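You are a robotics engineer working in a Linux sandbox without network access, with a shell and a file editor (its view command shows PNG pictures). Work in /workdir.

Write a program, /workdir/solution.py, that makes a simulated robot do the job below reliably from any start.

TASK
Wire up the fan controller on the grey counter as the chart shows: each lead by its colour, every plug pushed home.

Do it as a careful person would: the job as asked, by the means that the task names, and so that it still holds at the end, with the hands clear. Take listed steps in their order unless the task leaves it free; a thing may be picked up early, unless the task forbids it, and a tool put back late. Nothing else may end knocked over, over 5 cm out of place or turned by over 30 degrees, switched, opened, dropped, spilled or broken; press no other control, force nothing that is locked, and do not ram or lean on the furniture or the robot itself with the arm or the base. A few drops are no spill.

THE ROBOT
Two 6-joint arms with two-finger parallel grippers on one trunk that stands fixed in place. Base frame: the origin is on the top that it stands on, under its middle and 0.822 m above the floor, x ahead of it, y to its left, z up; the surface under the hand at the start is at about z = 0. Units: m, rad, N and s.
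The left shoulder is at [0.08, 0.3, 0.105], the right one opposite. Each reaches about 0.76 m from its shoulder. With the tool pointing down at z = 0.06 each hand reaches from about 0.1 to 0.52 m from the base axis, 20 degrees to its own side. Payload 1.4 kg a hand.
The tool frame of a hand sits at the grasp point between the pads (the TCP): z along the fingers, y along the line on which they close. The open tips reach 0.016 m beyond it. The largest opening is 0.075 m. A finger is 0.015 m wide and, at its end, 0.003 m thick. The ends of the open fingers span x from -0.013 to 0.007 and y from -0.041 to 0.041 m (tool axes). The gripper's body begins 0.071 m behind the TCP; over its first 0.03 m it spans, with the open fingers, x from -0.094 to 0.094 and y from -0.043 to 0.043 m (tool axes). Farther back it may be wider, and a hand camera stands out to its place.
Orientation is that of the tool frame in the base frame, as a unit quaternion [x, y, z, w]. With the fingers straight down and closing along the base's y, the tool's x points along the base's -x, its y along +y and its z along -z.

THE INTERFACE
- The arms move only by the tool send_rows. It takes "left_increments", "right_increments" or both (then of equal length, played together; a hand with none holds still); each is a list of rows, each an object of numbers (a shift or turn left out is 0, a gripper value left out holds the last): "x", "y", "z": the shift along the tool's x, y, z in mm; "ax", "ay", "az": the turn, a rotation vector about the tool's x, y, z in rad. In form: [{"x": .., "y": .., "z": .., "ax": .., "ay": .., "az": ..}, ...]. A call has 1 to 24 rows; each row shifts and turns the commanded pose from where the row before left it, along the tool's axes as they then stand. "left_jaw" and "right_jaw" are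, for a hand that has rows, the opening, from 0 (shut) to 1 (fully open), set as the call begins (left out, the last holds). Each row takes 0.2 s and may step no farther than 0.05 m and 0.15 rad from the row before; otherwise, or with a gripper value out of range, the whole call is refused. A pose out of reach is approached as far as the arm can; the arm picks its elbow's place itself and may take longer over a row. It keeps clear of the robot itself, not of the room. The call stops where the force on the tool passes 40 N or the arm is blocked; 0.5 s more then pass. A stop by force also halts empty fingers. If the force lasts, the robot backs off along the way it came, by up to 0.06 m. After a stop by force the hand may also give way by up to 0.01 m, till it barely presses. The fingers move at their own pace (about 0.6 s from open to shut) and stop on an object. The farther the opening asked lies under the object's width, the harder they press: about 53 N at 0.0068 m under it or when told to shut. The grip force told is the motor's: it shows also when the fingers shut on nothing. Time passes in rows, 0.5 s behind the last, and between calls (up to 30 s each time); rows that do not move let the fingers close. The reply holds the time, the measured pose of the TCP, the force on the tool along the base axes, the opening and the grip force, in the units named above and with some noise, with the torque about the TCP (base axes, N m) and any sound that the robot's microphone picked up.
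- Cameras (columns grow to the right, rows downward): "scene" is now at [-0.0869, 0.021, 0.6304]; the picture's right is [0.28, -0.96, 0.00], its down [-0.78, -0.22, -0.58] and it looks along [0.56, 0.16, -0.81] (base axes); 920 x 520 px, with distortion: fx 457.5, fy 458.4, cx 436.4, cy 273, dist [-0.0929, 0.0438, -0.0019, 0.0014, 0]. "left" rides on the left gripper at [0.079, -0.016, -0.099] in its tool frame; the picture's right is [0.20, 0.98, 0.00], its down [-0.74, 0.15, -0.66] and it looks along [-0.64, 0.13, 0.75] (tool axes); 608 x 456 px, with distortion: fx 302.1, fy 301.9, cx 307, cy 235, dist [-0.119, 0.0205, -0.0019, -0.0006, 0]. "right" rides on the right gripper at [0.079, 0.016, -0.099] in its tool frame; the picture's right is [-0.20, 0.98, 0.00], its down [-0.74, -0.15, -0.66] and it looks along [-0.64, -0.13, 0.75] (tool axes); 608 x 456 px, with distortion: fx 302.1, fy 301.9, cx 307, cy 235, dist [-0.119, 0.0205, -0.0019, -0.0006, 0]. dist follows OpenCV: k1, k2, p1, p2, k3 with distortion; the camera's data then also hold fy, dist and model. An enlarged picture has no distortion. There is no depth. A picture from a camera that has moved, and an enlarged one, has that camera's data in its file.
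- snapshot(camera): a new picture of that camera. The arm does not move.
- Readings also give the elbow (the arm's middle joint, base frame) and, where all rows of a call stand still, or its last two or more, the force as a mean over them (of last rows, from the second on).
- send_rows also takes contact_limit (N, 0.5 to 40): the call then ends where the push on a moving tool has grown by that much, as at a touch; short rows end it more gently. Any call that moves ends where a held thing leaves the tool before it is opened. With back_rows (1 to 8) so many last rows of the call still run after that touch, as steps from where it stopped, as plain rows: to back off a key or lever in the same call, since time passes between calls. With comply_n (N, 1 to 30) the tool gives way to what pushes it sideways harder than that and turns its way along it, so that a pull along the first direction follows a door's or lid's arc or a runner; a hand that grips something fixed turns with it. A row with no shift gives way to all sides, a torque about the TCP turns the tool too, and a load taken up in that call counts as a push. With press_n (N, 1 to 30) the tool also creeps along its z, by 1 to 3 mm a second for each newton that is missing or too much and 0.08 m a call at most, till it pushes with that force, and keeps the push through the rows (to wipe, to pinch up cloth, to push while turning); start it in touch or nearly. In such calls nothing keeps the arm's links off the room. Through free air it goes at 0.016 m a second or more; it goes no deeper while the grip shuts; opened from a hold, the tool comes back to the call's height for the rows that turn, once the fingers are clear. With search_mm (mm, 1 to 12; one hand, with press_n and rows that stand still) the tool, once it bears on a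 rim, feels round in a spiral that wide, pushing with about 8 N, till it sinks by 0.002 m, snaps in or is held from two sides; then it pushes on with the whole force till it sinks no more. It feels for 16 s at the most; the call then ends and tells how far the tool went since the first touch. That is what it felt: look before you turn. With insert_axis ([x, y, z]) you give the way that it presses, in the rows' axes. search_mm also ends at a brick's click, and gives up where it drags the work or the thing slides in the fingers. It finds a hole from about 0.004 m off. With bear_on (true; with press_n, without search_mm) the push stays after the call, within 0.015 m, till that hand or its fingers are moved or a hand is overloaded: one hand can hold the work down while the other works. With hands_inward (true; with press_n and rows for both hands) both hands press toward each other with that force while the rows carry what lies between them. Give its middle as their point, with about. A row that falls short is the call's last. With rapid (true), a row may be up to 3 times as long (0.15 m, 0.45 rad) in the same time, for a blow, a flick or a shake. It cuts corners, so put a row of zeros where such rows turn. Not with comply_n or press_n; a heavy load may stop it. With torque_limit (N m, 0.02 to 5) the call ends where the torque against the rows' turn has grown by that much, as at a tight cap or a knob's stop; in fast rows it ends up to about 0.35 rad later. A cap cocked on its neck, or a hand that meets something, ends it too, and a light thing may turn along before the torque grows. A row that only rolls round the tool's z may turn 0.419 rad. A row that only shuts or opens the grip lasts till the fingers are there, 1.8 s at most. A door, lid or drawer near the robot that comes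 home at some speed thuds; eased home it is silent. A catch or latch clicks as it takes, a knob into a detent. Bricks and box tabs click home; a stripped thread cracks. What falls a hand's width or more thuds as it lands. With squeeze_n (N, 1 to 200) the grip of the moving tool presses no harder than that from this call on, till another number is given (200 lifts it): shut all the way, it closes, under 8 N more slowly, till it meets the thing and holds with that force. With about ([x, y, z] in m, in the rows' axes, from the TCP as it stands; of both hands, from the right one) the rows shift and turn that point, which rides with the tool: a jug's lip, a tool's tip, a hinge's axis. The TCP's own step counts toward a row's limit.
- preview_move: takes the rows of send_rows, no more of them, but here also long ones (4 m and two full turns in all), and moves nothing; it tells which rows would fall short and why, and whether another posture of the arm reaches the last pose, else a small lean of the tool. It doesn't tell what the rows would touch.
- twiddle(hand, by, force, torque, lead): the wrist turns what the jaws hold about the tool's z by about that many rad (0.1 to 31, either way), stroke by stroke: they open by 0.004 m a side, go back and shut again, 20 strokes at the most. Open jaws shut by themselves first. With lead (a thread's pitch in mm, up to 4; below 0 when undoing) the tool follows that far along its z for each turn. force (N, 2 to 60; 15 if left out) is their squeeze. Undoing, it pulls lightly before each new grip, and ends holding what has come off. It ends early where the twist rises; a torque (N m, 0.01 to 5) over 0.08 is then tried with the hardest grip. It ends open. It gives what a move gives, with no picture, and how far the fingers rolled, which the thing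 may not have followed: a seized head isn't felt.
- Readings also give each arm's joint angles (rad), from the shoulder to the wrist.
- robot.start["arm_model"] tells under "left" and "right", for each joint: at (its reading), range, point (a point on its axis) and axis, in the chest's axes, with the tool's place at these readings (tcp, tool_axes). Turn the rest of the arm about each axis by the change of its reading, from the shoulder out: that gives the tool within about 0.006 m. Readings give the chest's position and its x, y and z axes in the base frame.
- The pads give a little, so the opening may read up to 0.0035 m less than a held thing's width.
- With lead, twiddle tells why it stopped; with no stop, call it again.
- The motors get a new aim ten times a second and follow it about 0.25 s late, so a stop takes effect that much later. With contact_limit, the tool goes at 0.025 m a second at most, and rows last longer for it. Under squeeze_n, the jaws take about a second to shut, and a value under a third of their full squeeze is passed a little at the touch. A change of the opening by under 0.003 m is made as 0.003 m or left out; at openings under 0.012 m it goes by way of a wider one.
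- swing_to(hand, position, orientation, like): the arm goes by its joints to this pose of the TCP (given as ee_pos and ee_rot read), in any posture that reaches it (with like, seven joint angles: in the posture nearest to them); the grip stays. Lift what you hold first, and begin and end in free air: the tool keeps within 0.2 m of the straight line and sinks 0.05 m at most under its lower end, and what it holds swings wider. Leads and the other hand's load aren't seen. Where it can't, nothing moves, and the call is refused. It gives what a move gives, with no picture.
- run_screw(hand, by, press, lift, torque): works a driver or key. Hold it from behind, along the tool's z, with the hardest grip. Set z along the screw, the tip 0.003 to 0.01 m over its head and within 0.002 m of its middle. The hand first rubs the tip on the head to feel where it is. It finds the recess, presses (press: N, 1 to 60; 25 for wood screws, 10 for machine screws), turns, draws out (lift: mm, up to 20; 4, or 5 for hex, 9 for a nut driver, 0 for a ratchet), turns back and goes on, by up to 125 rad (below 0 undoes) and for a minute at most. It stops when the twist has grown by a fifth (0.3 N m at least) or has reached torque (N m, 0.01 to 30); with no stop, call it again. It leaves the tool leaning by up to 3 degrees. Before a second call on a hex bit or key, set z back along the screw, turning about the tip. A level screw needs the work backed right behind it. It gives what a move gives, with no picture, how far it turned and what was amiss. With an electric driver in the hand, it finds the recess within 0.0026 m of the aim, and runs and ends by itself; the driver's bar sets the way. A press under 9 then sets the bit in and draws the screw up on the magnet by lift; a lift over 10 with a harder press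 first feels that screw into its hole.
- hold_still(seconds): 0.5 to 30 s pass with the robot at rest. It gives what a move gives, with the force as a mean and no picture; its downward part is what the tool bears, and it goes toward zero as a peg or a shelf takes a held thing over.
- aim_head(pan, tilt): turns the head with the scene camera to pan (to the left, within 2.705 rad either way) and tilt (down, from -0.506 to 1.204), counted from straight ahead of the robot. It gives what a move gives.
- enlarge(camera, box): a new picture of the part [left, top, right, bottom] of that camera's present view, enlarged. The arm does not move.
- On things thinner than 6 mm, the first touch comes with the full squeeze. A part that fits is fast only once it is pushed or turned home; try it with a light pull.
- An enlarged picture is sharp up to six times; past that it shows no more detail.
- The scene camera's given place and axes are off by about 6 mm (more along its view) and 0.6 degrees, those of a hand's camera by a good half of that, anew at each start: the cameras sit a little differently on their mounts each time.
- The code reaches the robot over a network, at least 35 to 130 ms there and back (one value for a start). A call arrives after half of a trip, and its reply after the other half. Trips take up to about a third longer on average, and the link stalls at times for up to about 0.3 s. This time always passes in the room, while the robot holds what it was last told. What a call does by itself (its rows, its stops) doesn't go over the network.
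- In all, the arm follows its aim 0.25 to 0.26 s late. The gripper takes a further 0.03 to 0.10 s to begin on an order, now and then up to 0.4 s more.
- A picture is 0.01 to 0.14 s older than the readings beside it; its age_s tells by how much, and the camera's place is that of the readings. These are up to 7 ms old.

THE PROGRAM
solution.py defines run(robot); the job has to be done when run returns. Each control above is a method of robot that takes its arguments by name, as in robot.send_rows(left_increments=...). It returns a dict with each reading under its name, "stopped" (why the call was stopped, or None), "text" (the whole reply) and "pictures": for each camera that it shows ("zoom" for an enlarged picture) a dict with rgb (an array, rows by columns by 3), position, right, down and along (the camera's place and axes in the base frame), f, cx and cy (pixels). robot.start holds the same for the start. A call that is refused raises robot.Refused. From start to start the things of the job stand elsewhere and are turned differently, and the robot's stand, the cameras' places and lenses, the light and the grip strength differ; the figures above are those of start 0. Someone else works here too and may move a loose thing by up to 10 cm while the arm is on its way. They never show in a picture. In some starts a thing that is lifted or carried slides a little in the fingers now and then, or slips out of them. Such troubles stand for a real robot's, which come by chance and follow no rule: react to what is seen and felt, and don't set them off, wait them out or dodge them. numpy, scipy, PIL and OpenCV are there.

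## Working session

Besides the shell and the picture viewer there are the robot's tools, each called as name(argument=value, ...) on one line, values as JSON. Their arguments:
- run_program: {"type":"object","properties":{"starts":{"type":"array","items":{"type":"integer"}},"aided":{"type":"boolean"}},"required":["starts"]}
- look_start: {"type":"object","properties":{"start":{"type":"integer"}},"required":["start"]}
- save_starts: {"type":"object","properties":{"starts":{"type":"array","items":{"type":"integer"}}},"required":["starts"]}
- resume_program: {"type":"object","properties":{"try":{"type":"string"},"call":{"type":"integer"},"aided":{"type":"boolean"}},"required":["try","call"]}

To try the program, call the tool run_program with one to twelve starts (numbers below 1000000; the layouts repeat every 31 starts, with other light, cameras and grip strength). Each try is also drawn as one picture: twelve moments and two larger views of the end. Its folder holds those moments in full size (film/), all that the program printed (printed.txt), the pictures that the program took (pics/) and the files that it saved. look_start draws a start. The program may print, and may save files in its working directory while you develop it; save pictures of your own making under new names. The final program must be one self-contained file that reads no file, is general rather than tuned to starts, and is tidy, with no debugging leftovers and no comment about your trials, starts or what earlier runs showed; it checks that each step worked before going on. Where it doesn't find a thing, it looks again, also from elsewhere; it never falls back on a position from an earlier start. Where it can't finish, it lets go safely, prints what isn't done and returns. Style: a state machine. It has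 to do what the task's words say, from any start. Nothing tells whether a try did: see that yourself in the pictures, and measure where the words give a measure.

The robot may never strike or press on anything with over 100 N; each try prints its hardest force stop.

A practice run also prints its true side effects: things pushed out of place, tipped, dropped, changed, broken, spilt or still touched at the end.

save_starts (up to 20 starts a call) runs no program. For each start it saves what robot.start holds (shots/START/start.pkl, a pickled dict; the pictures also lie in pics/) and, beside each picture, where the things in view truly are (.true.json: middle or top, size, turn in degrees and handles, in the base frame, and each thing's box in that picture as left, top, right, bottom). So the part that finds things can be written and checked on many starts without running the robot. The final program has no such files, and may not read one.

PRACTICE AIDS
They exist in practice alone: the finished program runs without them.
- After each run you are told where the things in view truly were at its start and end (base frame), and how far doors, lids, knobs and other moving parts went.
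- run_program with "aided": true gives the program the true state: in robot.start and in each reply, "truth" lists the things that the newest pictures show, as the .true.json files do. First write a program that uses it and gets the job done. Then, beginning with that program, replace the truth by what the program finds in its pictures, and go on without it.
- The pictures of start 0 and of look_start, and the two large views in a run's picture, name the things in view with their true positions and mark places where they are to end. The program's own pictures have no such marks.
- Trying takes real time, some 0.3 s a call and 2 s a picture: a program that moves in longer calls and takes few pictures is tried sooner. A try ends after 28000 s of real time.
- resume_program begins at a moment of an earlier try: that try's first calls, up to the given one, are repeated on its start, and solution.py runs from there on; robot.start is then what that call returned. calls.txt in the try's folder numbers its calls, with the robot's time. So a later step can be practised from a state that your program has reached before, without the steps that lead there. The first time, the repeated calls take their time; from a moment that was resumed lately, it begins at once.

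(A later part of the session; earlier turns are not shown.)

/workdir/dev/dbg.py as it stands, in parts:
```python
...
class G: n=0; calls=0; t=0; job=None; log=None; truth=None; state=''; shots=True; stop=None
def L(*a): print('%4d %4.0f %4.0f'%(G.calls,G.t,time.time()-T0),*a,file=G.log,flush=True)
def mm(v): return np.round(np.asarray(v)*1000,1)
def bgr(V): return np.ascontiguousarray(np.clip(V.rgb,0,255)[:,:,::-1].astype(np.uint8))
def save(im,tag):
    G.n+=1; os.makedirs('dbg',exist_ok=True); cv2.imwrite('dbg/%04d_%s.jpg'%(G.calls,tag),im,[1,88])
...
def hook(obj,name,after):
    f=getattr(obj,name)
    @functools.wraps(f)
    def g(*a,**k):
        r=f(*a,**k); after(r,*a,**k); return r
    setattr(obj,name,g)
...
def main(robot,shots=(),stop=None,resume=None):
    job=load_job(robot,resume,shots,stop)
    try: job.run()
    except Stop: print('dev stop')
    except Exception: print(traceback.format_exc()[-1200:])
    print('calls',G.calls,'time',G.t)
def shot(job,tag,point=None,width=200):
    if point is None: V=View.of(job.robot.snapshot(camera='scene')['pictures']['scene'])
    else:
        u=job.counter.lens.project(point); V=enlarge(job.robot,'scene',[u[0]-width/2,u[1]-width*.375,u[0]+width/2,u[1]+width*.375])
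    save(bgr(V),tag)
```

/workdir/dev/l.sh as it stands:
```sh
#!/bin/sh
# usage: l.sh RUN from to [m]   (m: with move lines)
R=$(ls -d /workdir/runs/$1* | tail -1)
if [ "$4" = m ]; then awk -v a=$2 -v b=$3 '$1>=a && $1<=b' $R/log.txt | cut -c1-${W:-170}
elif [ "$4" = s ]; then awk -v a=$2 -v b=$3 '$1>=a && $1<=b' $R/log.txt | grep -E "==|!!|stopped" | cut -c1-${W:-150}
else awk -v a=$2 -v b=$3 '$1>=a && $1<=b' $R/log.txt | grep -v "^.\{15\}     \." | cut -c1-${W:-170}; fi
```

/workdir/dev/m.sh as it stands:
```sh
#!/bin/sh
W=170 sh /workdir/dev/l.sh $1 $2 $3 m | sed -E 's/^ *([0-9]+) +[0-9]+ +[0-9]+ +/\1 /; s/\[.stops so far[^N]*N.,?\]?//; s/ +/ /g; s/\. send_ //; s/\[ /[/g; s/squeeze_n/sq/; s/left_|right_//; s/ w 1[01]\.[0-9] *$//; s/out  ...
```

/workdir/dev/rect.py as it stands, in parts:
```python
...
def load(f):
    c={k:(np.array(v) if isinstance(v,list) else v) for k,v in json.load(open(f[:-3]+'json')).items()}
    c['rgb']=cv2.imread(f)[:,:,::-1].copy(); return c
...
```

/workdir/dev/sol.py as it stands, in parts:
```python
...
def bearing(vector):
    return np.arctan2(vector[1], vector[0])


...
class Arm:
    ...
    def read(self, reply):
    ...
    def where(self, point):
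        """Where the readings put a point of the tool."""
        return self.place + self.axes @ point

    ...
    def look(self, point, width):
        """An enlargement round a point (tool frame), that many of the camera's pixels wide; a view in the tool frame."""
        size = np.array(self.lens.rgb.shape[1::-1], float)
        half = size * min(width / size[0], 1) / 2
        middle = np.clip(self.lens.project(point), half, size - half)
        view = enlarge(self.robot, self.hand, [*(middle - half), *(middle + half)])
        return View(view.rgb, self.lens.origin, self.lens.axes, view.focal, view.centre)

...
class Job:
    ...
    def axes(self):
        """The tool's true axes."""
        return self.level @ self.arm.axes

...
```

```bash
cd /workdir && cat dev/parts/00_head.py dev/parts/30_arm.py
```

```text
"""Wires the fan controller: each plug is picked up, stood upright in the fingers and pushed into its socket."""
import re
from dataclasses import dataclass, replace
from itertools import permutations, product

import cv2
import numpy as np
from numpy.linalg import norm
from scipy.spatial.transform import Rotation

# The chart, in an order that keeps the finished arches of cable on the far side of the working arm.
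WIRING = [("red", "controller POWER", "battery POWER"), ("blue", "controller FAN", "blower FAN"),
          ("white", "controller ALARM", "buzzer ALARM"), ("green", "controller MEAT", "hub MEAT"),
          ("yellow", "controller PIT", "hub PIT"), ("orange", "battery LIGHT", "grill LIGHT")]

# The leads: hue range in degrees, and the measures of their plugs.
HUES = {"red": (-14, 12), "orange": (17, 35), "yellow": (39, 76), "green": (115, 160), "blue": (205, 240)}
PIN_LENGTH = {"yellow": 0.014, "green": 0.014, "white": 0.014, "blue": 0.0095, "red": 0.0095, "orange": 0.0095}
PIN_RADIUS = {"yellow": 0.00175, "green": 0.00175, "white": 0.00175, "blue": 0.00275, "red": 0.00275, "orange": 0.00275}
TAPER, TIP_SHARE = 0.0019, 0.55  # the length of a pin's tapered end, and what is left of its radius there
BODY, RADIUS, CORNER_RADIUS, CHAMFER = 0.028, 0.0056, 0.006, 0.00065
BOOT = [(-0.029, 0.0039), (-0.037, 0.0029)]  # two places along the boot, from the body's front, and its radii there
TETHER = 0.35  # how far from its seated end a lead's free plug may be taken

# The screwed-down devices, measured from the controller's middle socket: sockets (x, y), blocks (x0, x1, y0, y1, top).
RING_RADIUS, TOP = 0.0095, 0.040
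SOCKETS = {
    "controller PIT": (0, 0.1), "controller MEAT": (0, 0.05), "controller ALARM": (0, 0),
    "controller FAN": (0, -0.05), "controller POWER": (0, -0.1),
    "hub PIT": (0.1825, 0.249), "hub MEAT": (0.1825, 0.193), "buzzer ALARM": (0.1825, 0.0705),
    "blower FAN": (0.1825, -0.0595), "battery POWER": (0.1825, -0.1915), "battery LIGHT": (0.1825, -0.2475),
    "grill LIGHT": (0.1825, -0.369)}
CASES = np.array([(-0.034, 0.075, -0.124, 0.124, TOP), (0.149, 0.222, 0.162, 0.279, TOP),
                  (0.149, 0.222, 0.033, 0.107, TOP), (0.149, 0.222, -0.099, -0.018, TOP),
                  (0.149, 0.222, -0.278, -0.160, TOP), (0.149, 0.222, -0.405, -0.331, TOP)])
TABS = np.array([(0.008, 0.032, -0.146, 0.146, 0.005), (0.173, 0.198, -0.427, 0.301, 0.005)])
BACKDROP = np.array([(0.230, 0.290, 0.239, 0.259, 0.135), (0.230, 0.290, 0.183, 0.203, 0.135),  # probes
                     (0.222, 0.262, 0.048, 0.092, 0.07), (0.222, 0.295, -0.138, -0.020, 0.045),  # beacon, blower
                     (0.220, 0.290, -0.379, -0.359, 0.14), (0.265, 0.325, -0.397, -0.341, 0.135),  # lamp
                     (0.285, 0.400, -0.300, 0.220, 0.50)])  # chart

# The robot: links, joint ranges, and what stands on the counter (base frame).
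SIDE = {"left": 1, "right": -1}
UPPER_ARM, FOREARM, FOREARM_BEND, WRIST, HAND = 0.264, 0.2522, 0.2403, 0.074, np.array([0.044, 0.0, 0.166])
JOINT_LOW = np.array([-2.58, -1.535, 0.55, -1.535, -1.535, -2.059])
JOINT_HIGH = np.array([2.58, 2.059, 3.054, 1.535, 1.535, 2.059])
WRIST_STIFFNESS = np.array([13.0, 11.0, 9.0])
JOINT_LAG = np.array([2.0, 5.0, 4.0, 9.0, 9.0, 8.0]) / 1000  # how far friction leaves a joint behind its command
PARK = {"left": np.array([1.45, 0.25, 1.1, 1.3, 0.0, 0.0]), "right": np.array([-0.9, -0.2, 1.5, 1.4, 0.0, 0.0])}
ROBOT_FEET = np.array([(0.0, 0.125, 0.24, 0.36, 0.165), (0.0, 0.125, -0.36, -0.24, 0.165),
                       (0.02, 0.10, 0.20, 0.40, 0.02), (0.02, 0.10, -0.40, -0.20, 0.02),
                       (-0.10, 0.07, -0.07, 0.07, 0.70)])

# The hand (tool frame): edges of an open finger, balls (x, y, z, radius) that fill a finger and the rest.
FINGER_EDGES = np.array([
    [[0.0045, 0.0373, 0.0158], [-0.0036, 0.0373, 0.0159]], [[-0.0033, 0.0373, 0.0164], [-0.0134, 0.0375, 0.0061]],
    [[0.0072, 0.0368, 0.0152], [0.0070, 0.0387, -0.0199]], [[0.0072, 0.0402, 0.0144], [0.0069, 0.0442, -0.0069]]])
FINGER_ENDS = np.array(list(product((-0.013, 0.007), (-0.012, 0.012), (0.016,))))  # their corners as they come down round a plug
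FINGER_BALLS = np.vstack([[(0.001, 0.002, 0.011, 0.004), (0.001, 0.004, -0.020, 0.006), (-0.003, 0.012, -0.050, 0.012)],
                          np.linspace((-0.012, 0.002, 0.001, 0.004), (-0.086, 0.008, -0.068, 0.006), 7)])
HAND_BALLS = np.array([(x, y, -0.092, 0.02) for x in (-0.074, -0.044, -0.012) for y in (-0.023, 0.023)]
                      + [(-0.044, 0, -0.13, 0.04), (-0.044, 0, -0.18, 0.04), (0.04, 0, -0.11, 0.02),
                         (0.088, -0.012, -0.11, 0.02), (0.088, 0.012, -0.11, 0.02)])
PINCH = np.array([0.001, 0.0, 0.011])  # where the pads hold a plug
REACH = 0.020  # how far the plug's body is to stand out from there
FULL_OPENING, PICK_OPENING = 0.075, 0.020
LIGHT_GRIP, FIRM_GRIP = 2, 200
LOOKOUT_HEIGHT = 0.18
TOUCH_FORCE, ENTRY_FORCE, HOME_FORCE, GREATEST_FORCE = 4.5, 11, 15, 27
PICK_ANGLES = np.radians([35, 46, 57, 66, 76, 88])  # between the fingers and a plug as it is taken
PICK_ROLLS = (0, 0.25, -0.25)
INSERT_TILTS = np.radians(np.arange(11, 37, 3))
STEEPEST_TILT, EASY_LEAN, GREATEST_LEAN = np.radians([40, 34, 60])
OVER_WALL = 0.010  # how high over a wall's edge a plug is held once it stands against it

# How far off a held plug may be from the expected reach, offset, side, angle and slew.
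DOUBT_TAKEN = np.array([0.005, 0.004, 0.001, 0.18, 0.025])
DOUBT_FIRM = np.array([0.0007, 0.0007, 0.001, 0.03, 0.025])
DOUBT_SLIPPED = np.array([0.007, 0.005, 0.001, 0.60, 0.025])

# How far off a socket's ring may be from where it is expected: across the view, along it and in lean.
RING_SOUGHT, RING_NEARED, RING_KNOWN = (0.026, 0.015, 0.14), (0.007, 0.006, 0.04), (0.007, 0.002, 0.012)

UP = np.array([0.0, 0.0, 1.0])


class Setback(Exception):
    """A step did not work; the job goes on from a fresh look."""


def unit(vectors):
    return vectors / np.maximum(norm(vectors, axis=-1, keepdims=True), 1e-12)


def ramp(values, zero, one):
    return np.clip((values - zero) / (one - zero), 0, 1)


def wrap(angle):
    return (angle + np.pi) % (2 * np.pi) - np.pi


def lattice(*values):
    """Every combination of these values, one to a row."""
    return np.stack(np.meshgrid(*values), axis=-1).reshape(-1, len(values))


def bearing(vector):
    return np.arctan2(vector[1], vector[0])


def direction(heading, rise=0.0):
    return np.stack([np.cos(heading) * np.cos(rise), np.sin(heading) * np.cos(rise), np.sin(rise) + 0 * heading], axis=-1)


# --------------------------------------------------------------------------- the arms

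def enlarge(robot, camera, box):
    reply = robot.enlarge(camera=camera, box=[int(round(edge)) for edge in box])
    return View.of(reply["pictures"]["zoom"])


def mosaic(robot, camera, low, high):
    """The part of a camera's view between two corners, taken in four enlargements."""
    size = (high - low) * 0.51
    return stitch([enlarge(robot, camera, [*corner, *(corner + size)]) for corner in product(*zip(low, high - size))])


class Arm:
    """One arm: its readings, the pose that it was last told, and its hand camera."""

    def __init__(self, robot, hand):
        self.robot, self.hand = robot, hand
        self.heard = ""
        self.read(robot.start)
        self.told = self.place, self.axes
        picture = robot.start["pictures"][hand]
        lens = View.of(picture)
        self.lens = View(lens.rgb, (lens.origin - self.place) @ self.axes, lens.axes @ self.axes, lens.focal, lens.centre)
        self.grey = None
        self.offsets = []  # places as the scene camera gave them, and how far off this hand found them
        self.parked = False

    def read(self, reply):
        hand, side = self.hand, SIDE[self.hand]
        self.place = np.array(reply[hand + "_ee_pos"], float)
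        self.axes = Rotation.from_quat(reply[hand + "_ee_rot"]).as_matrix()
        self.force = np.array(reply[hand + "_wrist_force"], float)
        self.opening = reply[hand + "_gripper_width"]
        angles = reply[hand + "_joint angles"]
        self.joints = np.array([-side * angles[0], angles[1], angles[3], angles[4],
                                -side * (angles[5] - np.pi / 2), -side * angles[6]])
        self.stopped = reply.get("stopped")
        self.heard += "".join(line for line in reply.get("text", "").splitlines() if line.startswith("heard"))

    @property
    def posture(self):
        """The joint angles that the arm was last told."""
        joints = inverse(self.hand, *self.told, -0.5)
        return self.joints if joints is None else joints

    def play(self, poses, step, rest=0, opening=None, **options):
        """Leads the tool along straight lines through poses; False if it was stopped or fell short."""
        if opening is not None:
            options[self.hand + "_jaw"] = opening / FULL_OPENING
        path = [self.told]
        for place, axes in poses:
            start, start_axes = path[-1]
            turn = Rotation.from_matrix(start_axes.T @ axes).as_rotvec()
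            count = int(np.ceil(max(norm(place - start) / step, norm(turn) / 0.14)))
            path += [(start + (place - start) * part, start_axes @ Rotation.from_rotvec(turn * part).as_matrix())
                     for part in np.arange(1, count + 1) / max(count, 1)]
        path += path[-1:] * rest
        return all(self.send(path[first:first + 25], options) for first in range(0, len(path) - 1, 24))

    def send(self, path, options):
        rows = [dict(zip(("x", "y", "z", "ax", "ay", "az"), map(float, [
            *(end[0] - start[0]) @ start[1] * 1000, *Rotation.from_matrix(start[1].T @ end[1]).as_rotvec()])))
                for start, end in zip(path, path[1:])]
        reply = self.robot.send_rows(**{self.hand + "_increments": rows}, **options)
        self.read(reply)
        self.told, self.parked = path[-1], False
        if "out of reach" in reply["text"]:
            self.told = self.place, self.axes
            return False
        if self.stopped:
            named = re.search(r"stopped in row (\d+)", reply["text"])
            row = max(int(named[1]), 1) if named else len(rows)
            (start, _), (end, axes) = path[row - 1:row + 1]
            line = unit(end - start)
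            self.told = end + line * (line @ (self.place - end)), axes
        return not self.stopped

    def shift(self, offset, turn=np.eye(3), step=0.02, **options):
        """Shifts and turns the told pose (base axes)."""
        return self.play([(self.told[0] + offset, turn @ self.told[1])], step, **options)

    def rise(self, height, step=0.01):
        """Lifts the tool; the hand swings outward where the wrist could not follow otherwise."""
        return self.follow([at_height(self.hand, self.posture, self.told[0][2] + height)], step)

    def where(self, point):
        """Where the readings put a point of the tool."""
        return self.place + self.axes @ point

    def steer(self, point, goal, turn=np.eye(3), step=0.004):
        """Takes a point of the tool from where the readings put it to a goal."""
        return self.shift(goal - self.place - turn @ self.axes @ point, turn, step, rest=1)

    def lower(self, place):
        """Lowers the tool toward a place in short steps; False if it comes to bear on something."""
        resting, way = self.force[2], place - self.place
        count = int(np.ceil(norm(way) / 0.004))
        for _ in range(count):
            if not self.shift(way / count) or self.force[2] - resting > TOUCH_FORCE:
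                return False
        return True

    def grip(self, opening, **options):
        self.play([], 1, rest=4, opening=opening, **options)

    def follow(self, postures, step=0.03, **options):
        """Goes through postures along straight lines of the joints."""
        poses = []
        for start, end in zip([self.posture, *postures], postures):
            for count in range(1, 200):
                leg = [forward(self.hand, start + (end - start) * part / count) for part in range(count + 1)]
                if all(norm(a[0] - b[0]) < step and np.trace(a[1].T @ b[1]) > 1 + 2 * np.cos(0.13)
                       for a, b in zip(leg, leg[1:])):
                    break
            poses += leg[1:]
        return self.play(poses, step, **options)

    def solve(self, place, axes):
        joints = inverse(self.hand, place, axes, -0.05)
        if joints is None:
            raise Setback("the place is out of reach")
        return joints

    def settle(self, offset, turn=np.eye(3)):
        """Shifts and turns the tool finely: each joint arrives as if the hand sank, so that it always lags alike."""
        place, axes = self.told[0] + offset, turn @ self.told[1]
        joints = self.solve(place, axes)
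        rising = self.solve(place + 0.006 * UP, axes) - joints
        run_up = np.where(rising < -1e-6, -1, 1) * np.maximum(abs(rising), 2.5 * JOINT_LAG)
        return self.follow([joints + run_up, joints], step=0.004, rest=2)

    def bear(self, place, axes, point, force):
        """Goes toward a pose with the soft wrist braced for a downward push of a point of the tool."""
        joints = self.solve(place, axes)
        joints[3:] -= force * jacobian(self.hand, joints, point)[2, 3:] / WRIST_STIFFNESS
        return self.follow([joints], step=0.003, rest=1)

    def own_place(self, place):
        """Where this arm's readings will put a place that the scene camera gave."""
        weights = [1 / (0.05 ** 2 + norm(place - seen) ** 2) for seen, _ in self.offsets]
        return place + sum(weight * offset for weight, (_, offset) in zip(weights, self.offsets)) / (5 + sum(weights))

    def holds_plug(self):
        return 0.0075 < self.opening < 0.0135

    def look(self, point, width):
        """An enlargement round a point (tool frame), that many of the camera's pixels wide; a view in the tool frame."""
        size = np.array(self.lens.rgb.shape[1::-1], float)
        half = size * min(width / size[0], 1) / 2
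        middle = np.clip(self.lens.project(point), half, size - half)
        view = enlarge(self.robot, self.hand, [*(middle - half), *(middle + half)])
        return View(view.rgb, self.lens.origin, self.lens.axes, view.focal, view.centre)

    def in_base(self, view, axes):
        return View(view.rgb, self.place + axes @ view.origin, view.axes @ axes.T, view.focal, view.centre)

    def look_at(self, point, width):
        return self.in_base(self.look((point - self.place) @ self.axes, width), self.axes)

    def look_round(self):
        """All that the hand camera sees, in the base frame."""
        view = mosaic(self.robot, self.hand, np.zeros(2), np.array(self.lens.rgb.shape[1::-1]))
        return self.in_base(View(view.rgb, self.lens.origin, self.lens.axes, view.focal, view.centre), self.axes)

    def calibrate(self):
        """Finds the hand camera's true place and the counter's colour in it, over three backgrounds."""
        side, views, greys = SIDE[self.hand], [], []
        for x, y in ((0.30, 0.28), (0.27, 0.26), (0.24, 0.24), (0.27, 0.20), (0.30, 0.16)):
            place, axes = np.array([x, y * side, 0.13]), tool_axes(-side * 1.9, 0.15)
            self.follow([self.solve(place, axes)], opening=FULL_OPENING)
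            views.append(self.look(PINCH, 270))
            greys.append(np.median(views[-1].rgb[:150].reshape(-1, 3), axis=0))
            if len(views) >= 2:
                origin, score = fit_hand_camera(views)
                if score > 0.55:
                    self.lens.origin = origin
                    break
        self.grey = np.median(greys, axis=0)


class Stroke:
    """A straight push of a pin's tip, down from where the arm stands, in steps of two millimetres."""

    def __init__(self, arm, tip, gap):
        self.arm, self.tip, self.travel = arm, tip, gap - 0.001
        (self.start, self.axes), self.resting = arm.told, arm.force[2]
        self.force, self.touched, arm.heard = 0, False, ""

    @property
    def snapped(self):
        return "snap" in self.arm.heard

    def advance(self, steps, limit):
        """Goes on by that many steps at most; True if the force has reached its limit. A snap lowers the limit."""
        for _ in range(steps):
            self.travel += 0.002
            self.arm.bear(self.start - self.travel * UP, self.axes, self.tip, (self.force + 3) * self.touched)
            self.force = self.arm.force[2] - self.resting
            self.touched |= self.force > TOUCH_FORCE
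            if self.arm.stopped or self.force > min(limit, HOME_FORCE if self.snapped else limit):
                return True
        return False

    def ease(self):
        """Takes the load off and leaves the pin where it is."""
        self.arm.bear(self.start - (self.travel - 0.0005 * self.force) * UP, self.axes, self.tip, 0)
```

```bash
cd /workdir && for s in 4 1 2; do echo == $s; sh dev/p.sh 045_start$s | cut -c1-170; done; cat dev/p.sh
```

```text
== 4

20 pick orange battery LIGHT left at [320. -19. 6.] cost 0.51 tilt 2 roll 0 flip 0 ; 34 1.04 [20. -2. 0.4] [87.1 -0.2 -17.7]; 43 sw; 58 1.07 [22.6 -7.5 0.5] [38.8 0.4 -28
92 pick orange grill LIGHT right at [386. 2. 7.] cost 0.32 tilt 32 roll 0 flip 0 ; 97 !! the plug is not where it was; 
104 pick orange grill LIGHT right at [386. 2. 7.] cost 0.76 tilt 23 roll 0 flip 0 ; 118 1.09 [19.3 -7.1 -0.2] [62.8 -0.3 0.2]; 129 sw; 145 1.09 [22.1 -8.4 -0. ] [35.9 -0.
178 pick red con POWER left at [225. 110. 7.] cost 0.36 tilt 23 roll 0 flip 0 ; 192 1.03 [17.2 -3.3 0.3] [68.8 0.6 -6.4]; 203 sw; 213 . send_ l 3 p [322.4 112.6 61.8] F [
226 pick red con POWER left at [269. 75. 7.] cost 0.41 tilt 13 roll 0 flip 0 ; 
229 pick red con POWER left at [269. 75. 7.] cost 0.44 tilt 23 roll 0 flip 0 ; 241 1.04 [18.9 -7.6 0.2] [68. -0.2 -1.1]; 253 sw; 269 1.09 [24.5 -10.6 0.3] [30.5 0.4 -1.5]
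301 pick red battery POWER right at [320. 63. 7.] cost 0.33 tilt 32 roll 0 flip 0 ; 315 1.08 [19.7 -5.3 -0.3] [57.6 -0.1 15.3]; 325 sw; 341 1.02 [20.6 -5.4 -0.1] [39.5 0.
== 1

20 pick orange battery LIGHT left at [329. -88. 6.] cost 0.88 tilt -14 roll 0 flip 0 (([275., -75., 6.]),; 
53 pick orange battery LIGHT left at [278. -58. 6.] cost 0.89 tilt 0 roll 0 flip 0 (([225., -75., 6.]), 1; 
56 pick orange battery LIGHT left at [280. -79. 4.] cost 0.86 tilt -14 roll 0 flip 0 (([250., -75., 6.]),; 
86 pick orange battery LIGHT left at [254. -53. 7.] cost 0.88 tilt 0 roll 0 flip 0 (([225., -50., 6.]), 1; 
126 pick orange battery LIGHT right at [228. -42. 7.] cost 0.92 tilt 32 roll 14 flip 0 ; 
129 pick orange battery LIGHT left at [228. -42. 7.] cost 1.02 tilt 0 roll 0 flip 0 (([225., -50., 6.]), ; 
161 pick orange battery LIGHT right at [233. -44. 6.] cost 0.47 tilt 32 roll 0 flip 0 ; 175 1.14 [17.6 -3.4 -0.1] [59.4 0.4 -0.7]; 185 sw; 194 . send_ r 2 p [401.4 23.3 6
206 pick orange battery LIGHT right at [339. -58. 2.] cost 0.36 tilt 23 roll 0 flip 0 ; 219 1.01 [18.4 -1.9 -0.1] [65.1 -0.5 1.5]; 230 sw; 245 0.93 [20.8 -6. 0.1] [25.2 0
== 2

20 pick orange battery LIGHT right at [302. -82. 7.] cost 0.32 tilt 32 roll 0 flip 0 ; 33 1.11 [18.8 -5.6 -0.3] [59.6 0.6 22.8]; 42 sw; 57 1.06 [20.1 -5.9 -0. ] [41. 0.6 
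216 pick orange battery LIGHT right at [416. -246. 6.] cost 0.48 tilt 2 roll 0 flip 0 ; 
218 pick orange battery LIGHT right at [416. -246. 6.] cost 0.41 tilt 13 roll 0 flip 0 ; 231 1.17 [20.3 2.6 -0. ] [54.4 0. 13.9]; 239 sw; 254 1.09 [19.6 1.5 0.2] [32.7 0.
290 pick orange grill LIGHT right at [335. -24. 8.] cost 0.48 tilt 2 roll 0 flip 0 ; 304 1.00 [18.1 -0.3 -0.1] [92.7 -0.1 16.3]; 312 sw; 326 1.00 [19.5 -5.6 0.2] [31.4 0.
355 pick red con POWER left at [224. 84. 10.] cost 0.41 tilt 13 roll 0 flip 0 ; 370 1.04 [19.1 -3. 0.3] [75.5 -0.1 3.8]; 381 sw; 397 1.13 [21.1 -5.7 0.1] [37.9 0.3 15.8];
456 pick red battery POWER left at [162. 52. 6.] cost 0.37 tilt 32 roll 0 flip 0 ; 471 1.04 [18.9 -7. 0.6] [59.1 0.4 -10.9]; 481 sw; 495 0.85 [21.1 -6.5 0.1] [33.9 0.4 -1
540 pick blue con FAN left at [201. 363. 6.] cost 0.32 tilt 32 roll 0 flip 0 ; 554 1.10 [17.2 -3.2 0.1] [56.6 0.3 -2.7]; 565 sw; 580 0.85 [20.1 -7.4 0. ] [24.6 0.2 15.1];
#!/bin/sh
# pivot story: p.sh RUN from to
R=$(ls -d /workdir/runs/$1* | tail -1)
awk -v a=${2:-0} -v b=${3:-99999} '$1>=a && $1<=b' $R/log.txt | awk '/== (stand)/{if (prev ~ /held/) print prev} /== (pick|release|search|withdraw|swing)|!!|stopped|out of reach/{print} {prev=$0}' | sed -E 's/^ *([0-9]+) +[0-9]+ +[0-9]+ +/\1 /; s/controller/con/; s/array//; s/\{.*\}//; s/ +/ /g; s/stopped in row//; s/== swing.*/sw/; s/Setback //; s/== //; s/\.stops so far[^N]*N.,//; s/held //; s/\[ /[/g' | cut -c1-${W:-105} | awk '/ pick /{printf "\n"} {printf "%s; ", $0}'; echo
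```

```bash
cd /workdir && for s in 4 1 2; do echo == $s; W=80 sh dev/p.sh 045_start$s | sed -E 's/^[0-9]+ pick [^;]*; /&\n     /' | grep '^     ' | grep sw; done
```

```text
== 4
     34 1.04 [20. -2. 0.4] [87.1 -0.2 -17.7]; 43 sw; 58 1.07 [22.6 -7.5 0.5] [38.8 0.4 -28.5]; 82 release orange battery LIGHT left; 
     118 1.09 [19.3 -7.1 -0.2] [62.8 -0.3 0.2]; 129 sw; 145 1.09 [22.1 -8.4 -0. ] [35.9 -0.2 -0.8]; 169 release orange grill LIGHT right; 
     192 1.03 [17.2 -3.3 0.3] [68.8 0.6 -6.4]; 203 sw; 213 . send_ l 3 p [322.4 112.6 61.8] F [-0.1 0.5 0.9] w 0.0 [' 3 (left hand): th; 218 !! the plug has left the fingers; 
     241 1.04 [18.9 -7.6 0.2] [68. -0.2 -1.1]; 253 sw; 269 1.09 [24.5 -10.6 0.3] [30.5 0.4 -1.5]; 292 release red con POWER left; 
     315 1.08 [19.7 -5.3 -0.3] [57.6 -0.1 15.3]; 325 sw; 341 1.02 [20.6 -5.4 -0.1] [39.5 0.1 27.5]; 371 release red battery POWER right; 
== 1
     175 1.14 [17.6 -3.4 -0.1] [59.4 0.4 -0.7]; 185 sw; 194 . send_ r 2 p [401.4 23.3 62.5] F [-1.1 -0.9 0.2] w 0.0 [' 2 (right hand): t; 199 !! the plug has left the fingers; 
     219 1.01 [18.4 -1.9 -0.1] [65.1 -0.5 1.5]; 230 sw; 245 0.93 [20.8 -6. 0.1] [25.2 0. 14.5]; 268 release orange battery LIGHT right; 
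== 2
     33 1.11 [18.8 -5.6 -0.3] [59.6 0.6 22.8]; 42 sw; 57 1.06 [20.1 -5.9 -0. ] [41. 0.6 27.8]; 70 sw; 86 1.03 [19.9 -6. 0. ] [36.8 0.3 27.8]; 132 sw; 148 1.01 [19.7 -6.2 0.1] [35.4 0.5 27.4]; 180 sw; 195 0.92 [18.5 -5.9 -0.1] [44.3 0.1 27.3]; 195 !! the plug cannot be stood up in the fingers; 
     231 1.17 [20.3 2.6 -0. ] [54.4 0. 13.9]; 239 sw; 254 1.09 [19.6 1.5 0.2] [32.7 0.2 13.8]; 281 release orange battery LIGHT right; 
     304 1.00 [18.1 -0.3 -0.1] [92.7 -0.1 16.3]; 312 sw; 326 1.00 [19.5 -5.6 0.2] [31.4 0.2 13.6]; 346 release orange grill LIGHT right; 
     370 1.04 [19.1 -3. 0.3] [75.5 -0.1 3.8]; 381 sw; 397 1.13 [21.1 -5.7 0.1] [37.9 0.3 15.8]; 407 sw; 422 1.12 [20.7 -6.7 0.2] [37.2 -0.1 15.6]; 447 release red con POWER left; 
     471 1.04 [18.9 -7. 0.6] [59.1 0.4 -10.9]; 481 sw; 495 0.85 [21.1 -6.5 0.1] [33.9 0.4 -14. ]; 530 release red battery POWER left; 
     554 1.10 [17.2 -3.2 0.1] [56.6 0.3 -2.7]; 565 sw; 580 0.85 [20.1 -7.4 0. ] [24.6 0.2 15.1]; 604 release blue con FAN left; 
```

```bash
cd /workdir && sh dev/m.sh 045_start4 190 218 | cut -c1-150; sh dev/m.sh 045_start1 175 199 | cut -c1-150; cat dev/dbg.py
```

```text
190 l 4 {'sq': 200, 'jaw': 0.0} p [222.1 115.9 25.1] F [0.6 0.8 5. ]
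191 l 5 p [225.2 114.9 62.6] F [-0.4 -0.5 -0.7]
192 held 1.03 [17.2 -3.3 0.3] [68.8 0.6 -6.4]
192 == stand red controller POWER left
193 l 24 p [295.8 114.3 110.6] F [-0.9 1. -0.9]
194 l 3 p [312.1 107.1 111.4] F [-1.2 1.1 -0.6]
195 l 4 p [319.5 107.6 93.9] F [0. -0.6 1. ]
196 l 1 p [319. 107.6 90.2] F [0.1 -0.5 0.3]
197 l 1 p [320.4 106.8 86.1] F [-1.4 0.6 0.8]
198 l 1 p [319.6 107.6 83.2] F [0.2 0.4 1.9]
199 l 1 p [319.6 107.3 79.2] F [0.3 0. 0.5]
200 l 1 p [319.3 107.5 76. ] F [-0.7 0.6 5.6]
201 l 1 p [322. 105.8 84.2] F [-0.9 -0.6 -0.9]
202 l 5 p [313.2 74.1 87.4] F [-0.9 1.1 0.2]
203 l 7 p [320.6 73.6 57.8] F [-0.3 -0.4 0.8]
203 == swing red controller POWER left
204 l 3 p [321.5 80.9 54. ] F [0.6 -0.7 -0.8]
205 l 3 p [324.3 87.4 56.8] F [1.3 -0.5 0.7]
206 l 3 p [324.3 92.4 56.6] F [1.4 -1.3 -1. ]
207 l 3 p [324.6 94.5 59. ] F [1.8 -3.7 -0.3]
208 l 2 p [323.1 92.6 58.5] F [-1.3 -0.3 -0.7]
209 l 4 {'sq': 2, 'jaw': 0.0} p [323.6 93.1 58.2] F [0.5 -0.6 -0.4]
210 l 3 p [325.7 93.4 61.7] F [-1.1 -1.8 0.9]
211 l 4 p [325.1 98.9 61.2] F [-0.6 -1.6 0.7]
212 l 3 p [324.7 99.4 62.5] F [0.5 -3.9 -0.1]
213 l 3 p [322.4 112.6 61.8] F [-0.1 0.5 0.9] w 0.0 ['stopped in row 3 (left hand): the held thing left the tool; the co
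214 l 5 p [324. 102. 64.7] F [-0.7 0.2 -0.6] w 0.0 
215 l 2 p [324.7 103.2 64. ] F [-0.7 1. -0.2] w 0.0 
216 l 4 {'sq': 200, 'jaw': 0.0} p [324.8 103.2 64. ] F [-1.6 0.4 -0.3] w 0.0 
217 l 1 p [323.5 91.6 64.7] F [-1.3 0.4 -0.8] w 0.0 
218 l 4 p [326.8 90.9 96.6] F [-0.6 -0.7 0.2] w 0.0 
218 !! Setback the plug has left the fingers
218 == recover red controller POWER left
175 held 1.14 [17.6 -3.4 -0.1] [59.4 0.4 -0.7]
175 == stand orange battery LIGHT right
176 r 21 p [389.9 27.2 99.7] F [-0.4 -1.5 -0.9]
177 r 4 p [404. 26.2 94.1] F [-2.3 -1. -1.3]
178 r 1 p [403.3 24. 90.5] F [-0.1 -0.2 0.2]
179 r 1 p [402.8 24.4 86.2] F [0.1 -0.9 -0.5]
180 r 1 p [402.6 24.4 81.4] F [0.2 0.3 0.8]
181 r 1 p [401.5 23.7 76.4] F [0.9 1.6 3.1]
182 r 1 p [401.4 23.6 75.7] F [-0.9 1.4 5.4]
183 r 1 p [405.2 26.7 85.1] F [-1.4 -0.4 -1. ]
184 r 6 p [438.3 28.5 86.8] F [-1.4 -1.8 -1.3]
185 r 7 p [435.9 25.7 51.1] F [1.3 2.5 -0.5]
185 == swing orange battery LIGHT right
186 r 3 p [429.8 25.6 54.2] F [1.7 2. -0.4]
187 r 3 p [422.5 25. 56.6] F [1.9 1.4 -0.2]
188 r 3 p [421. 26. 56.7] F [3.6 1.6 -0.2]
189 r 2 p [423.2 28.7 59.6] F [-1.8 -1.1 -0.9]
190 r 4 {'sq': 2, 'jaw': 0.0} p [422.3 28.3 59.1] F [0.8 0.1 0. ]
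191 r 3 p [422.7 28.2 60.3] F [-0.1 -1.9 -0.9]
192 r 4 p [417.5 26. 57.8] F [3.5 2.6 0.2]
193 r 4 p [412. 25.1 60.5] F [3.8 1. -0.9]
194 r 2 p [401.4 23.3 62.5] F [-1.1 -0.9 0.2] w 0.0 ['stopped in row 2 (right hand): the held thing left the tool; the c
195 r 4 p [409.9 26.4 63.9] F [-2.2 -1.6 0. ] w 0.0 
196 r 2 p [407.3 24.3 60.3] F [0.2 2. 2.1] w 0.0 
197 r 4 {'sq': 200, 'jaw': 0.0} p [407.2 24.3 60.3] F [0.4 2. 2.1] w 0.0 
198 r 1 p [422.4 27.5 62.4] F [-1.4 -2. -0.6] w 0.0 
199 r 4 p [419.2 24.6 92.4] F [1.4 1.2 -0.7] w 0.0 
199 !! Setback the plug has left the fingers
199 == recover orange battery LIGHT right
"""dev-only tracing: wraps sol's functions, writes log.txt and overlay jpgs into the run folder."""
import time; T0=time.time()
import sys,os,pickle,functools,traceback; sys.path.insert(0,'/workdir/dev')
import numpy as np, cv2, sol
from sol import *
np.set_printoptions(precision=1,suppress=True,linewidth=200)
class G: n=0; calls=0; t=0; job=None; log=None; truth=None; state=''; shots=True; stop=None
def L(*a): print('%4d %4.0f %4.0f'%(G.calls,G.t,time.time()-T0),*a,file=G.log,flush=True)
def mm(v): return np.round(np.asarray(v)*1000,1)
def bgr(V): return np.ascontiguousarray(np.clip(V.rgb,0,255)[:,:,::-1].astype(np.uint8))
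def save(im,tag):
    G.n+=1; os.makedirs('dbg',exist_ok=True); cv2.imwrite('dbg/%04d_%s.jpg'%(G.calls,tag),im,[1,88])
def ln(im,a,b,c=(255,0,255)): cv2.line(im,tuple((a*16).astype(int)),tuple((b*16).astype(int)),c,1,cv2.LINE_AA,4)
class Proxy:
    def __init__(s,r): s._r=r; s.start=r.start; s.Refused=r.Refused
    def __getattr__(s,k):
        f=getattr(s._r,k)
        def g(**a):
            rep=f(**a); G.calls+=1; G.t=rep.get('time',G.t)
            if 'truth' in rep: G.truth=rep['truth']
            if k in('send_rows','swing_to'):
                h=a.get('hand') or ('left' if 'left_increments' in a else 'right')
                ex=[l[:150] for l in rep['text'].split('\n') if not l.startswith(('stops so far','left_','right_','chest','head pan','time','left joints','right joints'))]
                o={x:(round(v,3) if isinstance(v,float) else v) for x,v in a.items() if not x.endswith('ments') and x not in('hand','position','orientation','like')}
                L('     .',k[:5],h[0],len(a.get(h+'_increments',[])),o or '','p',mm(rep[h+'_ee_pos']),'F',np.array(rep[h+'_wrist_force']),'w',mm(rep[h+'_gripper_width']),ex or '')
            return rep
        return g
def hook(obj,name,after):
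    f=getattr(obj,name)
    @functools.wraps(f)
    def g(*a,**k):
        r=f(*a,**k); after(r,*a,**k); return r
    setattr(obj,name,g)
def desc(p): return (round(float(p.score),2),mm(p.centre).round().astype(int).tolist(),int(np.degrees(p.heading)),int(np.degrees(p.dip)))
def arrow(im,view,p):
    u=view.project([p.centre-p.axis*BODY/2,p.centre+p.axis*BODY/2]).astype(int); cv2.arrowedLine(im,tuple(u[0]),tuple(u[1]),(255,0,255),1,tipLength=0.2); cv2.putText(im,'%.2f'%p.score,tuple(u[1]+[15,0]),0,0.6,(255,0,255),2)
def a_loose(r,c,colour,view,*a,**k):
    im=bgr(view)
    for p in r[:4]: arrow(im,view,p)
    L('  plugs',colour,[desc(p) for p in r[:3]]); save(im,'scene')
def a_fit(r,view,mask,colour,*a,**k):
    if G.state in('survey','search'): return
    dump('loose',view,a,r); p=Plug(*r); im=bgr(view); arrow(im,view,p); L('  seen',desc(p),'rise %d'%np.degrees(np.arcsin(r[1][2])),'moved',mm(r[0]-a[0])); save(im,'find')
def dump(tag,view,*a):
    os.makedirs('fits',exist_ok=True); pickle.dump((cv2.imencode('.jpg',bgr(view),[1,96])[1],view.origin,view.axes,view.focal,view.centre,G.job.arm.grey,G.job.colour,a),open('fits/%04d_%s.pkl'%(G.calls,tag),'wb'))
def a_held(r,view,mask,colour,*a,**k):
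    dump('held',view,a,r); p,s=r[:2]; im=bgr(view); fr,ax=held_pose(p[None])
    A,B=[c[0] for c in ridge_points(view,*held_pose(p[None]),p[5:],(0,BODY))]
    for a,b in [*zip(A,B),*zip(A,A[1:]),*zip(B,B[1:])]: ln(im,a,b)
    cv2.circle(im,tuple(view.project(fr[0]+ax[0]*PIN_LENGTH[colour]).astype(int)),2,(0,255,0),-1)
    L('  held %.2f'%s,mm(p[:3]),np.degrees([*p[3:5],wrap(6*p[5])/6])); G.im=im; G.imcall=G.calls; save(im,'held')
def a_ring(r,view,guess,*a,**k):
    dump('ring',view,(guess,*a[:2]),r); c,n,s=r[:3]; im=G.im if G.imcall==G.calls else bgr(view); j=G.job
    for u in view.project(ring_points(c[None],n[None,:2]/n[2],a[0]))[0]: cv2.circle(im,tuple((u*16).astype(int)),14,(0,0,255),-1,cv2.LINE_AA,4)
    R=turn_between(n,UP); L('  ring %.2f'%s,'moved',mm(R@(c-j.arm.place)+j.arm.place-guess),'to_hole',mm(R@(c-j.arm.place-j.axes@j.held.tip)),'plug',np.degrees(-(R@j.axes@j.held.axis)[:2])); save(im,'held')
def a_sock(r,j,*a,**k):
    if G.state in('enter','push'): L('  sunk',mm(j.sunk),'F %.1f'%j.stroke.force,'travel',mm(j.stroke.travel),'snap'*j.stroke.snapped)
hook(Job,'sight_socket',a_sock)
def a_cal(r,views): L('  camera',mm(r[0]),round(r[1],2))
def a_panel(r,view): L('  panel',mm(r[0]),np.degrees(r[1]).round(1),round(r[2],2))
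hook(Counter,'loose_plugs',a_loose); hook(sol,'fit_loose_plug',a_fit); hook(sol,'fit_held_plug',a_held); hook(sol,'fit_ring',a_ring); hook(sol,'fit_hand_camera',a_cal); hook(sol,'fit_panel',a_panel)
class Stop(Exception): pass
def state(name):
    f=getattr(Job,name)
    @functools.wraps(f)
    def g(s):
        G.job=s; G.state=name
        if s.counter.origin is not None:
            snap(s,name)
            if G.stop and G.stop(s,name): raise Stop()
        L('==',name,s.colour,s.socket,s.arm.hand if s.arm else '',*(['at',mm(s.plan.plug.centre).round(),'cost %.2f tilt %d roll %d flip %d'%(s.plan.cost,np.degrees(s.plan.grip.tilt),np.degrees(s.plan.grip.roll),s.plan.grip.flipped),(mm(s.plan.rest.centre),int(np.degrees(s.plan.rest.heading))) if s.plan.rest else ''] if name=='pick' else []))
        try: r=f(s)
        except Exception as e:
            L('!!',type(e).__name__,e); raise
        finally:
            if G.shots and name in G.shots: save(bgr(View.of(s.robot.snapshot(camera='scene')['pictures']['scene'])),'after_'+name)
        return r
    setattr(Job,name,g)
for n in 'prepare survey pick lay_down carry back_off stand swing aim enter withdraw push release recover finish inspect nudge reseat search'.split():
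    if hasattr(Job,n): state(n)
def snap(s,name):
    os.makedirs('st',exist_ok=True); c=s.counter
    if getattr(G,'viewid',None)!=id(c.view) and c.view is not None:
        G.viewid=id(c.view); G.viewfile=os.path.abspath('st/view%d.pkl'%G.calls); v=c.view
        pickle.dump(((cv2.imencode('.jpg',bgr(v),[1,95])[1],v.origin,v.axes,v.focal,v.centre),{k:(np.packbits(v),v.shape) for k,v in c.fixed_colours.items()}),open(G.viewfile,'wb'))
    def lite(v): return View(np.zeros(v.rgb.shape[:2]+(0,),np.uint8),v.origin,v.axes,v.focal,v.centre) if isinstance(v,View) else v
    pickle.dump(dict(calls=G.calls,state=name,hand=s.arm.hand if s.arm else None,view=getattr(G,'viewfile',None),arms={h:{k:lite(v) for k,v in vars(a).items() if k!='robot'} for h,a in s.arms.items()},
        counter={k:lite(v) for k,v in vars(c).items() if k not in('robot','view','maps','fixed_colours')},
        job={k:v for k,v in vars(s).items() if k not in('arms','robot','counter','arm','stroke') and not callable(v)},stroke=s.stroke and {k:v for k,v in vars(s.stroke).items() if k!='arm'}),open('st/%d.pkl'%G.calls,'wb'))
def load_job(robot,resume=None,shots=(),stop=None):
    G.log=open('log.txt','w'); G.shots=shots; G.stop=stop; job=Job.__new__(Job); robot=Proxy(robot)
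    if resume:
        run,n=resume; import glob; d=pickle.load(open(glob.glob('/workdir/runs/%s*/st/%d.pkl'%(run,n))[0],'rb')); G.calls=d['calls']
        robot.start=dict(robot.start); robot.start['pictures']=pickle.load(open('/workdir/shots/0/start.pkl','rb'))['pictures']
    job.__init__(robot); G.job=job
    if resume:
        for h,a in job.arms.items(): vars(a).update(d['arms'][h])
        vars(job.counter).update(d['counter']); vars(job).update(d['job']); job.arm=job.arms.get(d.get('hand'))
        if d.get('stroke'): job.stroke=Stroke.__new__(Stroke); vars(job.stroke).update(d['stroke'],arm=job.arm)
        if d.get('view'):
            (j,*cam),fixed=pickle.load(open(d['view'],'rb')); job.counter.view=View(cv2.imdecode(j,1)[:,:,::-1].astype(np.float32),*cam)
        else: fixed=d.get('fixed',{})
        job.counter.fixed_colours={k:np.unpackbits(v)[:s[0]*s[1]].reshape(s)>0 for k,(v,s) in fixed.items()}
        job.prepare=getattr(job,d.get('state','survey'))
    return job
def main(robot,shots=(),stop=None,resume=None):
    job=load_job(robot,resume,shots,stop)
    try: job.run()
    except Stop: print('dev stop')
    except Exception: print(traceback.format_exc()[-1200:])
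    print('calls',G.calls,'time',G.t)
def shot(job,tag,point=None,width=200):
    if point is None: V=View.of(job.robot.snapshot(camera='scene')['pictures']['scene'])
    else:
        u=job.counter.lens.project(point); V=enlarge(job.robot,'scene',[u[0]-width/2,u[1]-width*.375,u[0]+width/2,u[1]+width*.375])
    save(bgr(V),tag)
```

```bash
cd /workdir && cat > /tmp/q9.py <<'E'
import sys,pickle,glob; sys.path.insert(0,'/workdir/dev')
import sol,numpy as np
for run in sys.argv[1:]:
    for f in sorted(glob.glob('/workdir/runs/%s*/st/[0-9]*.pkl'%run),key=lambda f:int(f.split('/')[-1][:-4])):
        d=pickle.load(open(f,'rb'))
        if d['state']=='swing':
            j=d['job']; top,inw,first,last=j['fixture']; print(run,d['calls'],j['socket'],d['hand'],'top %.1f'%(top*1000),'in %d'%np.degrees(sol.bearing(inw)),'angle %.0f first %.0f last %.0f'%tuple(np.degrees([j['held'].angle,first,last])),'len %.1f'%(j['held'].length*1000),'pivot',np.round(j['held'].pivot*1000,1))
E
python /tmp/q9.py 045_start4 045_start1 045_start2; grep -n "def held_pose" -A12 dev/parts/20_vision.py; grep -n "def tool_axes" -A10 dev/parts/10_kin.py
```

```text
045_start4 43 battery LIGHT left top 43.2 in 89 angle 87 first 40 last 33 len 33.5 pivot [-3.1  0.4 12.8]
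045_start4 129 grill LIGHT right top 38.6 in -90 angle 63 first 30 last 30 len 32.8 pivot [-5.8 -0.1 15.5]
045_start4 203 controller POWER left top 43.4 in 89 angle 69 first 35 last 17 len 30.7 pivot [-3.9  0.2 12.6]
045_start4 253 controller POWER left top 42.1 in 89 angle 68 first 34 last 17 len 32.4 pivot [-5.6  0.2 16.6]
045_start4 325 battery POWER right top 39.4 in -90 angle 58 first 33 last 33 len 33.2 pivot [-5.2 -0.3 13.3]
045_start1 185 battery LIGHT right top 42.1 in -179 angle 59 first 25 last 18 len 31.1 pivot [-4.2 -0.1 11.9]
045_start1 230 battery LIGHT right top 42.3 in -179 angle 65 first 31 last 18 len 31.9 pivot [-3.4 -0.1 11. ]
045_start2 42 battery LIGHT right top 42.1 in 178 angle 60 first 33 last 33 len 32.3 pivot [-5.3 -0.3 13.8]
045_start2 70 battery LIGHT right top 40.4 in -91 angle 46 first 27 last 27 len 32.8 pivot [-5.7 -0.1 12.3]
045_start2 132 battery LIGHT right top 40.4 in -91 angle 48 first 27 last 27 len 32.4 pivot [-6.4 -0.1 13.3]
045_start2 180 battery LIGHT right top 33.8 in -91 angle 47 first 27 last 27 len 31.8 pivot [-6.2 -0.1 12.9]
045_start2 239 battery LIGHT right top 41.7 in -91 angle 54 first 33 last 33 len 33.8 pivot [-0.8 -0.   6.6]
045_start2 312 grill LIGHT right top 44.3 in 178 angle 93 first 40 last 23 len 31.6 pivot [-3.  -0.1 11.5]
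045_start2 381 controller POWER left top 36.7 in 88 angle 76 first 40 last 17 len 32.6 pivot [-3.6  0.3 12.9]
045_start2 407 controller POWER left top 35.3 in 88 angle 38 first 17 last 17 len 34.6 pivot [-6.   0.1 11.4]
045_start2 481 battery POWER left top 35.1 in 178 angle 59 first 30 last 30 len 32.4 pivot [-6.   0.5 14.9]
045_start2 565 controller FAN left top 37.4 in -91 angle 57 first 23 last 17 len 30.7 pivot [-4.1  0.1 11.5]
331:def held_pose(trials):
332-    """Front face centre and axis (tool frame) of a plug in the fingers, from reach, offset, side, angle and slew."""
333-    reach, offset, side, angle, slew = trials.T[:5]
334-    axes = unit(np.stack([np.sin(angle), slew, np.cos(angle)], axis=-1))
335-    across = np.stack([np.cos(angle), 0 * angle, -np.sin(angle)], axis=-1)
336-    return PINCH + reach[:, None] * axes + offset[:, None] * across + side[:, None] * [0, 1, 0], axes
337-
338-
339-def foreshortened(view, pose, turns):
340-    """Poses of a held plug that are turned toward or away from the camera, with its front edge the same in the picture."""
341-    front, axis = held_pose(pose[None])
342-    toward = facing_frame(view, front, axis)[1]
343-    cos, sin = np.cos(turns)[:, None], np.sin(turns)[:, None]
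20:def tool_axes(heading, tilt):
21-    """Fingers down with the camera's side toward heading; a positive tilt raises the camera."""
22-    return about(2, heading) @ about(1, -tilt) @ about(0, np.pi)
23-
24-
25-def shoulder(hand):
26-    return np.array([0.06, 0.3 * SIDE[hand], 0.105])
27-
28-
29-def forward(hand, joints):
30-    swing, lift, elbow, pitch, yaw, roll = joints
```

```bash
cd /workdir && cat > solution.py <<'E'
import sys,os; sys.path.insert(0,'/workdir/dev')
import dbg,sol,numpy as np
def after(r,arm,*a,**k):
    if dbg.G.state=='swing':
        j=dbg.G.job; dbg.L('  pivot',dbg.mm(arm.where(j.held.pivot)),'told',dbg.mm(arm.told[0]+arm.told[1]@j.held.pivot),'tilt %.1f'%np.degrees(np.arcsin(-arm.axes[2,0])))
        dbg.shot(j,'sw',arm.where(j.held.pivot),70); dbg.save(dbg.bgr(arm.look(sol.PINCH+[0,0,0.01],200)),'sh')
dbg.hook(sol.Arm,'play',after)
R=eval(open('/workdir/dev/resume.txt').read())
def run(robot): dbg.main(robot,shots=(),resume=R,stop=lambda j,n:n in('stand','survey','recover'))
E
echo "('045_start2',381)" > dev/resume.txt
```

```text
(no output)
```

resume_program(try="045_start2", call=381)

```text
start 2: the program ran to its end; ended at 539 s after 46 calls; force stops 0; side effects: red lead b is still touched; red lead is still touched; picture: runs/046_start2/film.png
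truly, at the start (base frame, m): yellow lead middle [0.354, 0.481, 0.002]; yellow plug middle [0.385, 0.352, 0.006], turned -157.0 degrees; yellow plug middle [0.425, 0.369, 0.006], turned 23.0 degrees; green lead middle [0.23, -0.13, 0.002]; green plug middle [0.227, 0.003, 0.006], turned 172.0 degrees; green plug middle [0.27, -0.003, 0.006], turned -8.0 degrees; white lead middle [0.375, -0.201, 0.004]; white plug middle [0.401, -0.07, 0.006], turned -37.0 degrees; white plug middle [0.441, -0.085, 0.006], turned -17.0 degrees; blue lead middle [0.204, 0.493, 0.002]; blue plug middle [0.192, 0.363, 0.006], turned -176.0 degrees; blue plug middle [0.236, 0.366, 0.006], turned -176.0 degrees; red lead middle [0.229, 0.216, 0.002]; red plug middle [0.178, 0.095, 0.006], turned 166.0 degrees; red plug middle [0.22, 0.085, 0.006], turned 131.0 degrees; orange lead middle [0.384, -0.181, 0.004]
truly, at the end (base frame, m): yellow lead middle [0.354, 0.481, 0.002]; yellow plug middle [0.385, 0.352, 0.006], turned -157.0 degrees; yellow plug middle [0.425, 0.369, 0.006], turned 23.0 degrees; green lead middle [0.23, -0.13, 0.002]; green plug middle [0.227, 0.003, 0.006], turned 172.0 degrees; green plug middle [0.27, -0.003, 0.006], turned -8.0 degrees; white lead middle [0.499, -0.067, 0.044]; white plug middle [0.4, 0.013, 0.008], turned -133.0 degrees; blue lead middle [0.204, 0.493, 0.002]; blue plug middle [0.236, 0.366, 0.006], turned -176.0 degrees; red lead middle [0.307, 0.088, 0.049]; red plug middle [0.149, 0.039, 0.006], turned -65.0 degrees; red plug middle [0.323, 0.047, 0.069], turned 112.0 degrees; orange lead middle [0.534, -0.1, 0.069]; orange plug middle [0.52, -0.068, 0.054], turned 93.0 degrees; orange plug middle [0.52, -0.19, 0.054], turned -110.0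 degrees
dev stop
calls 427 time 538.5
```

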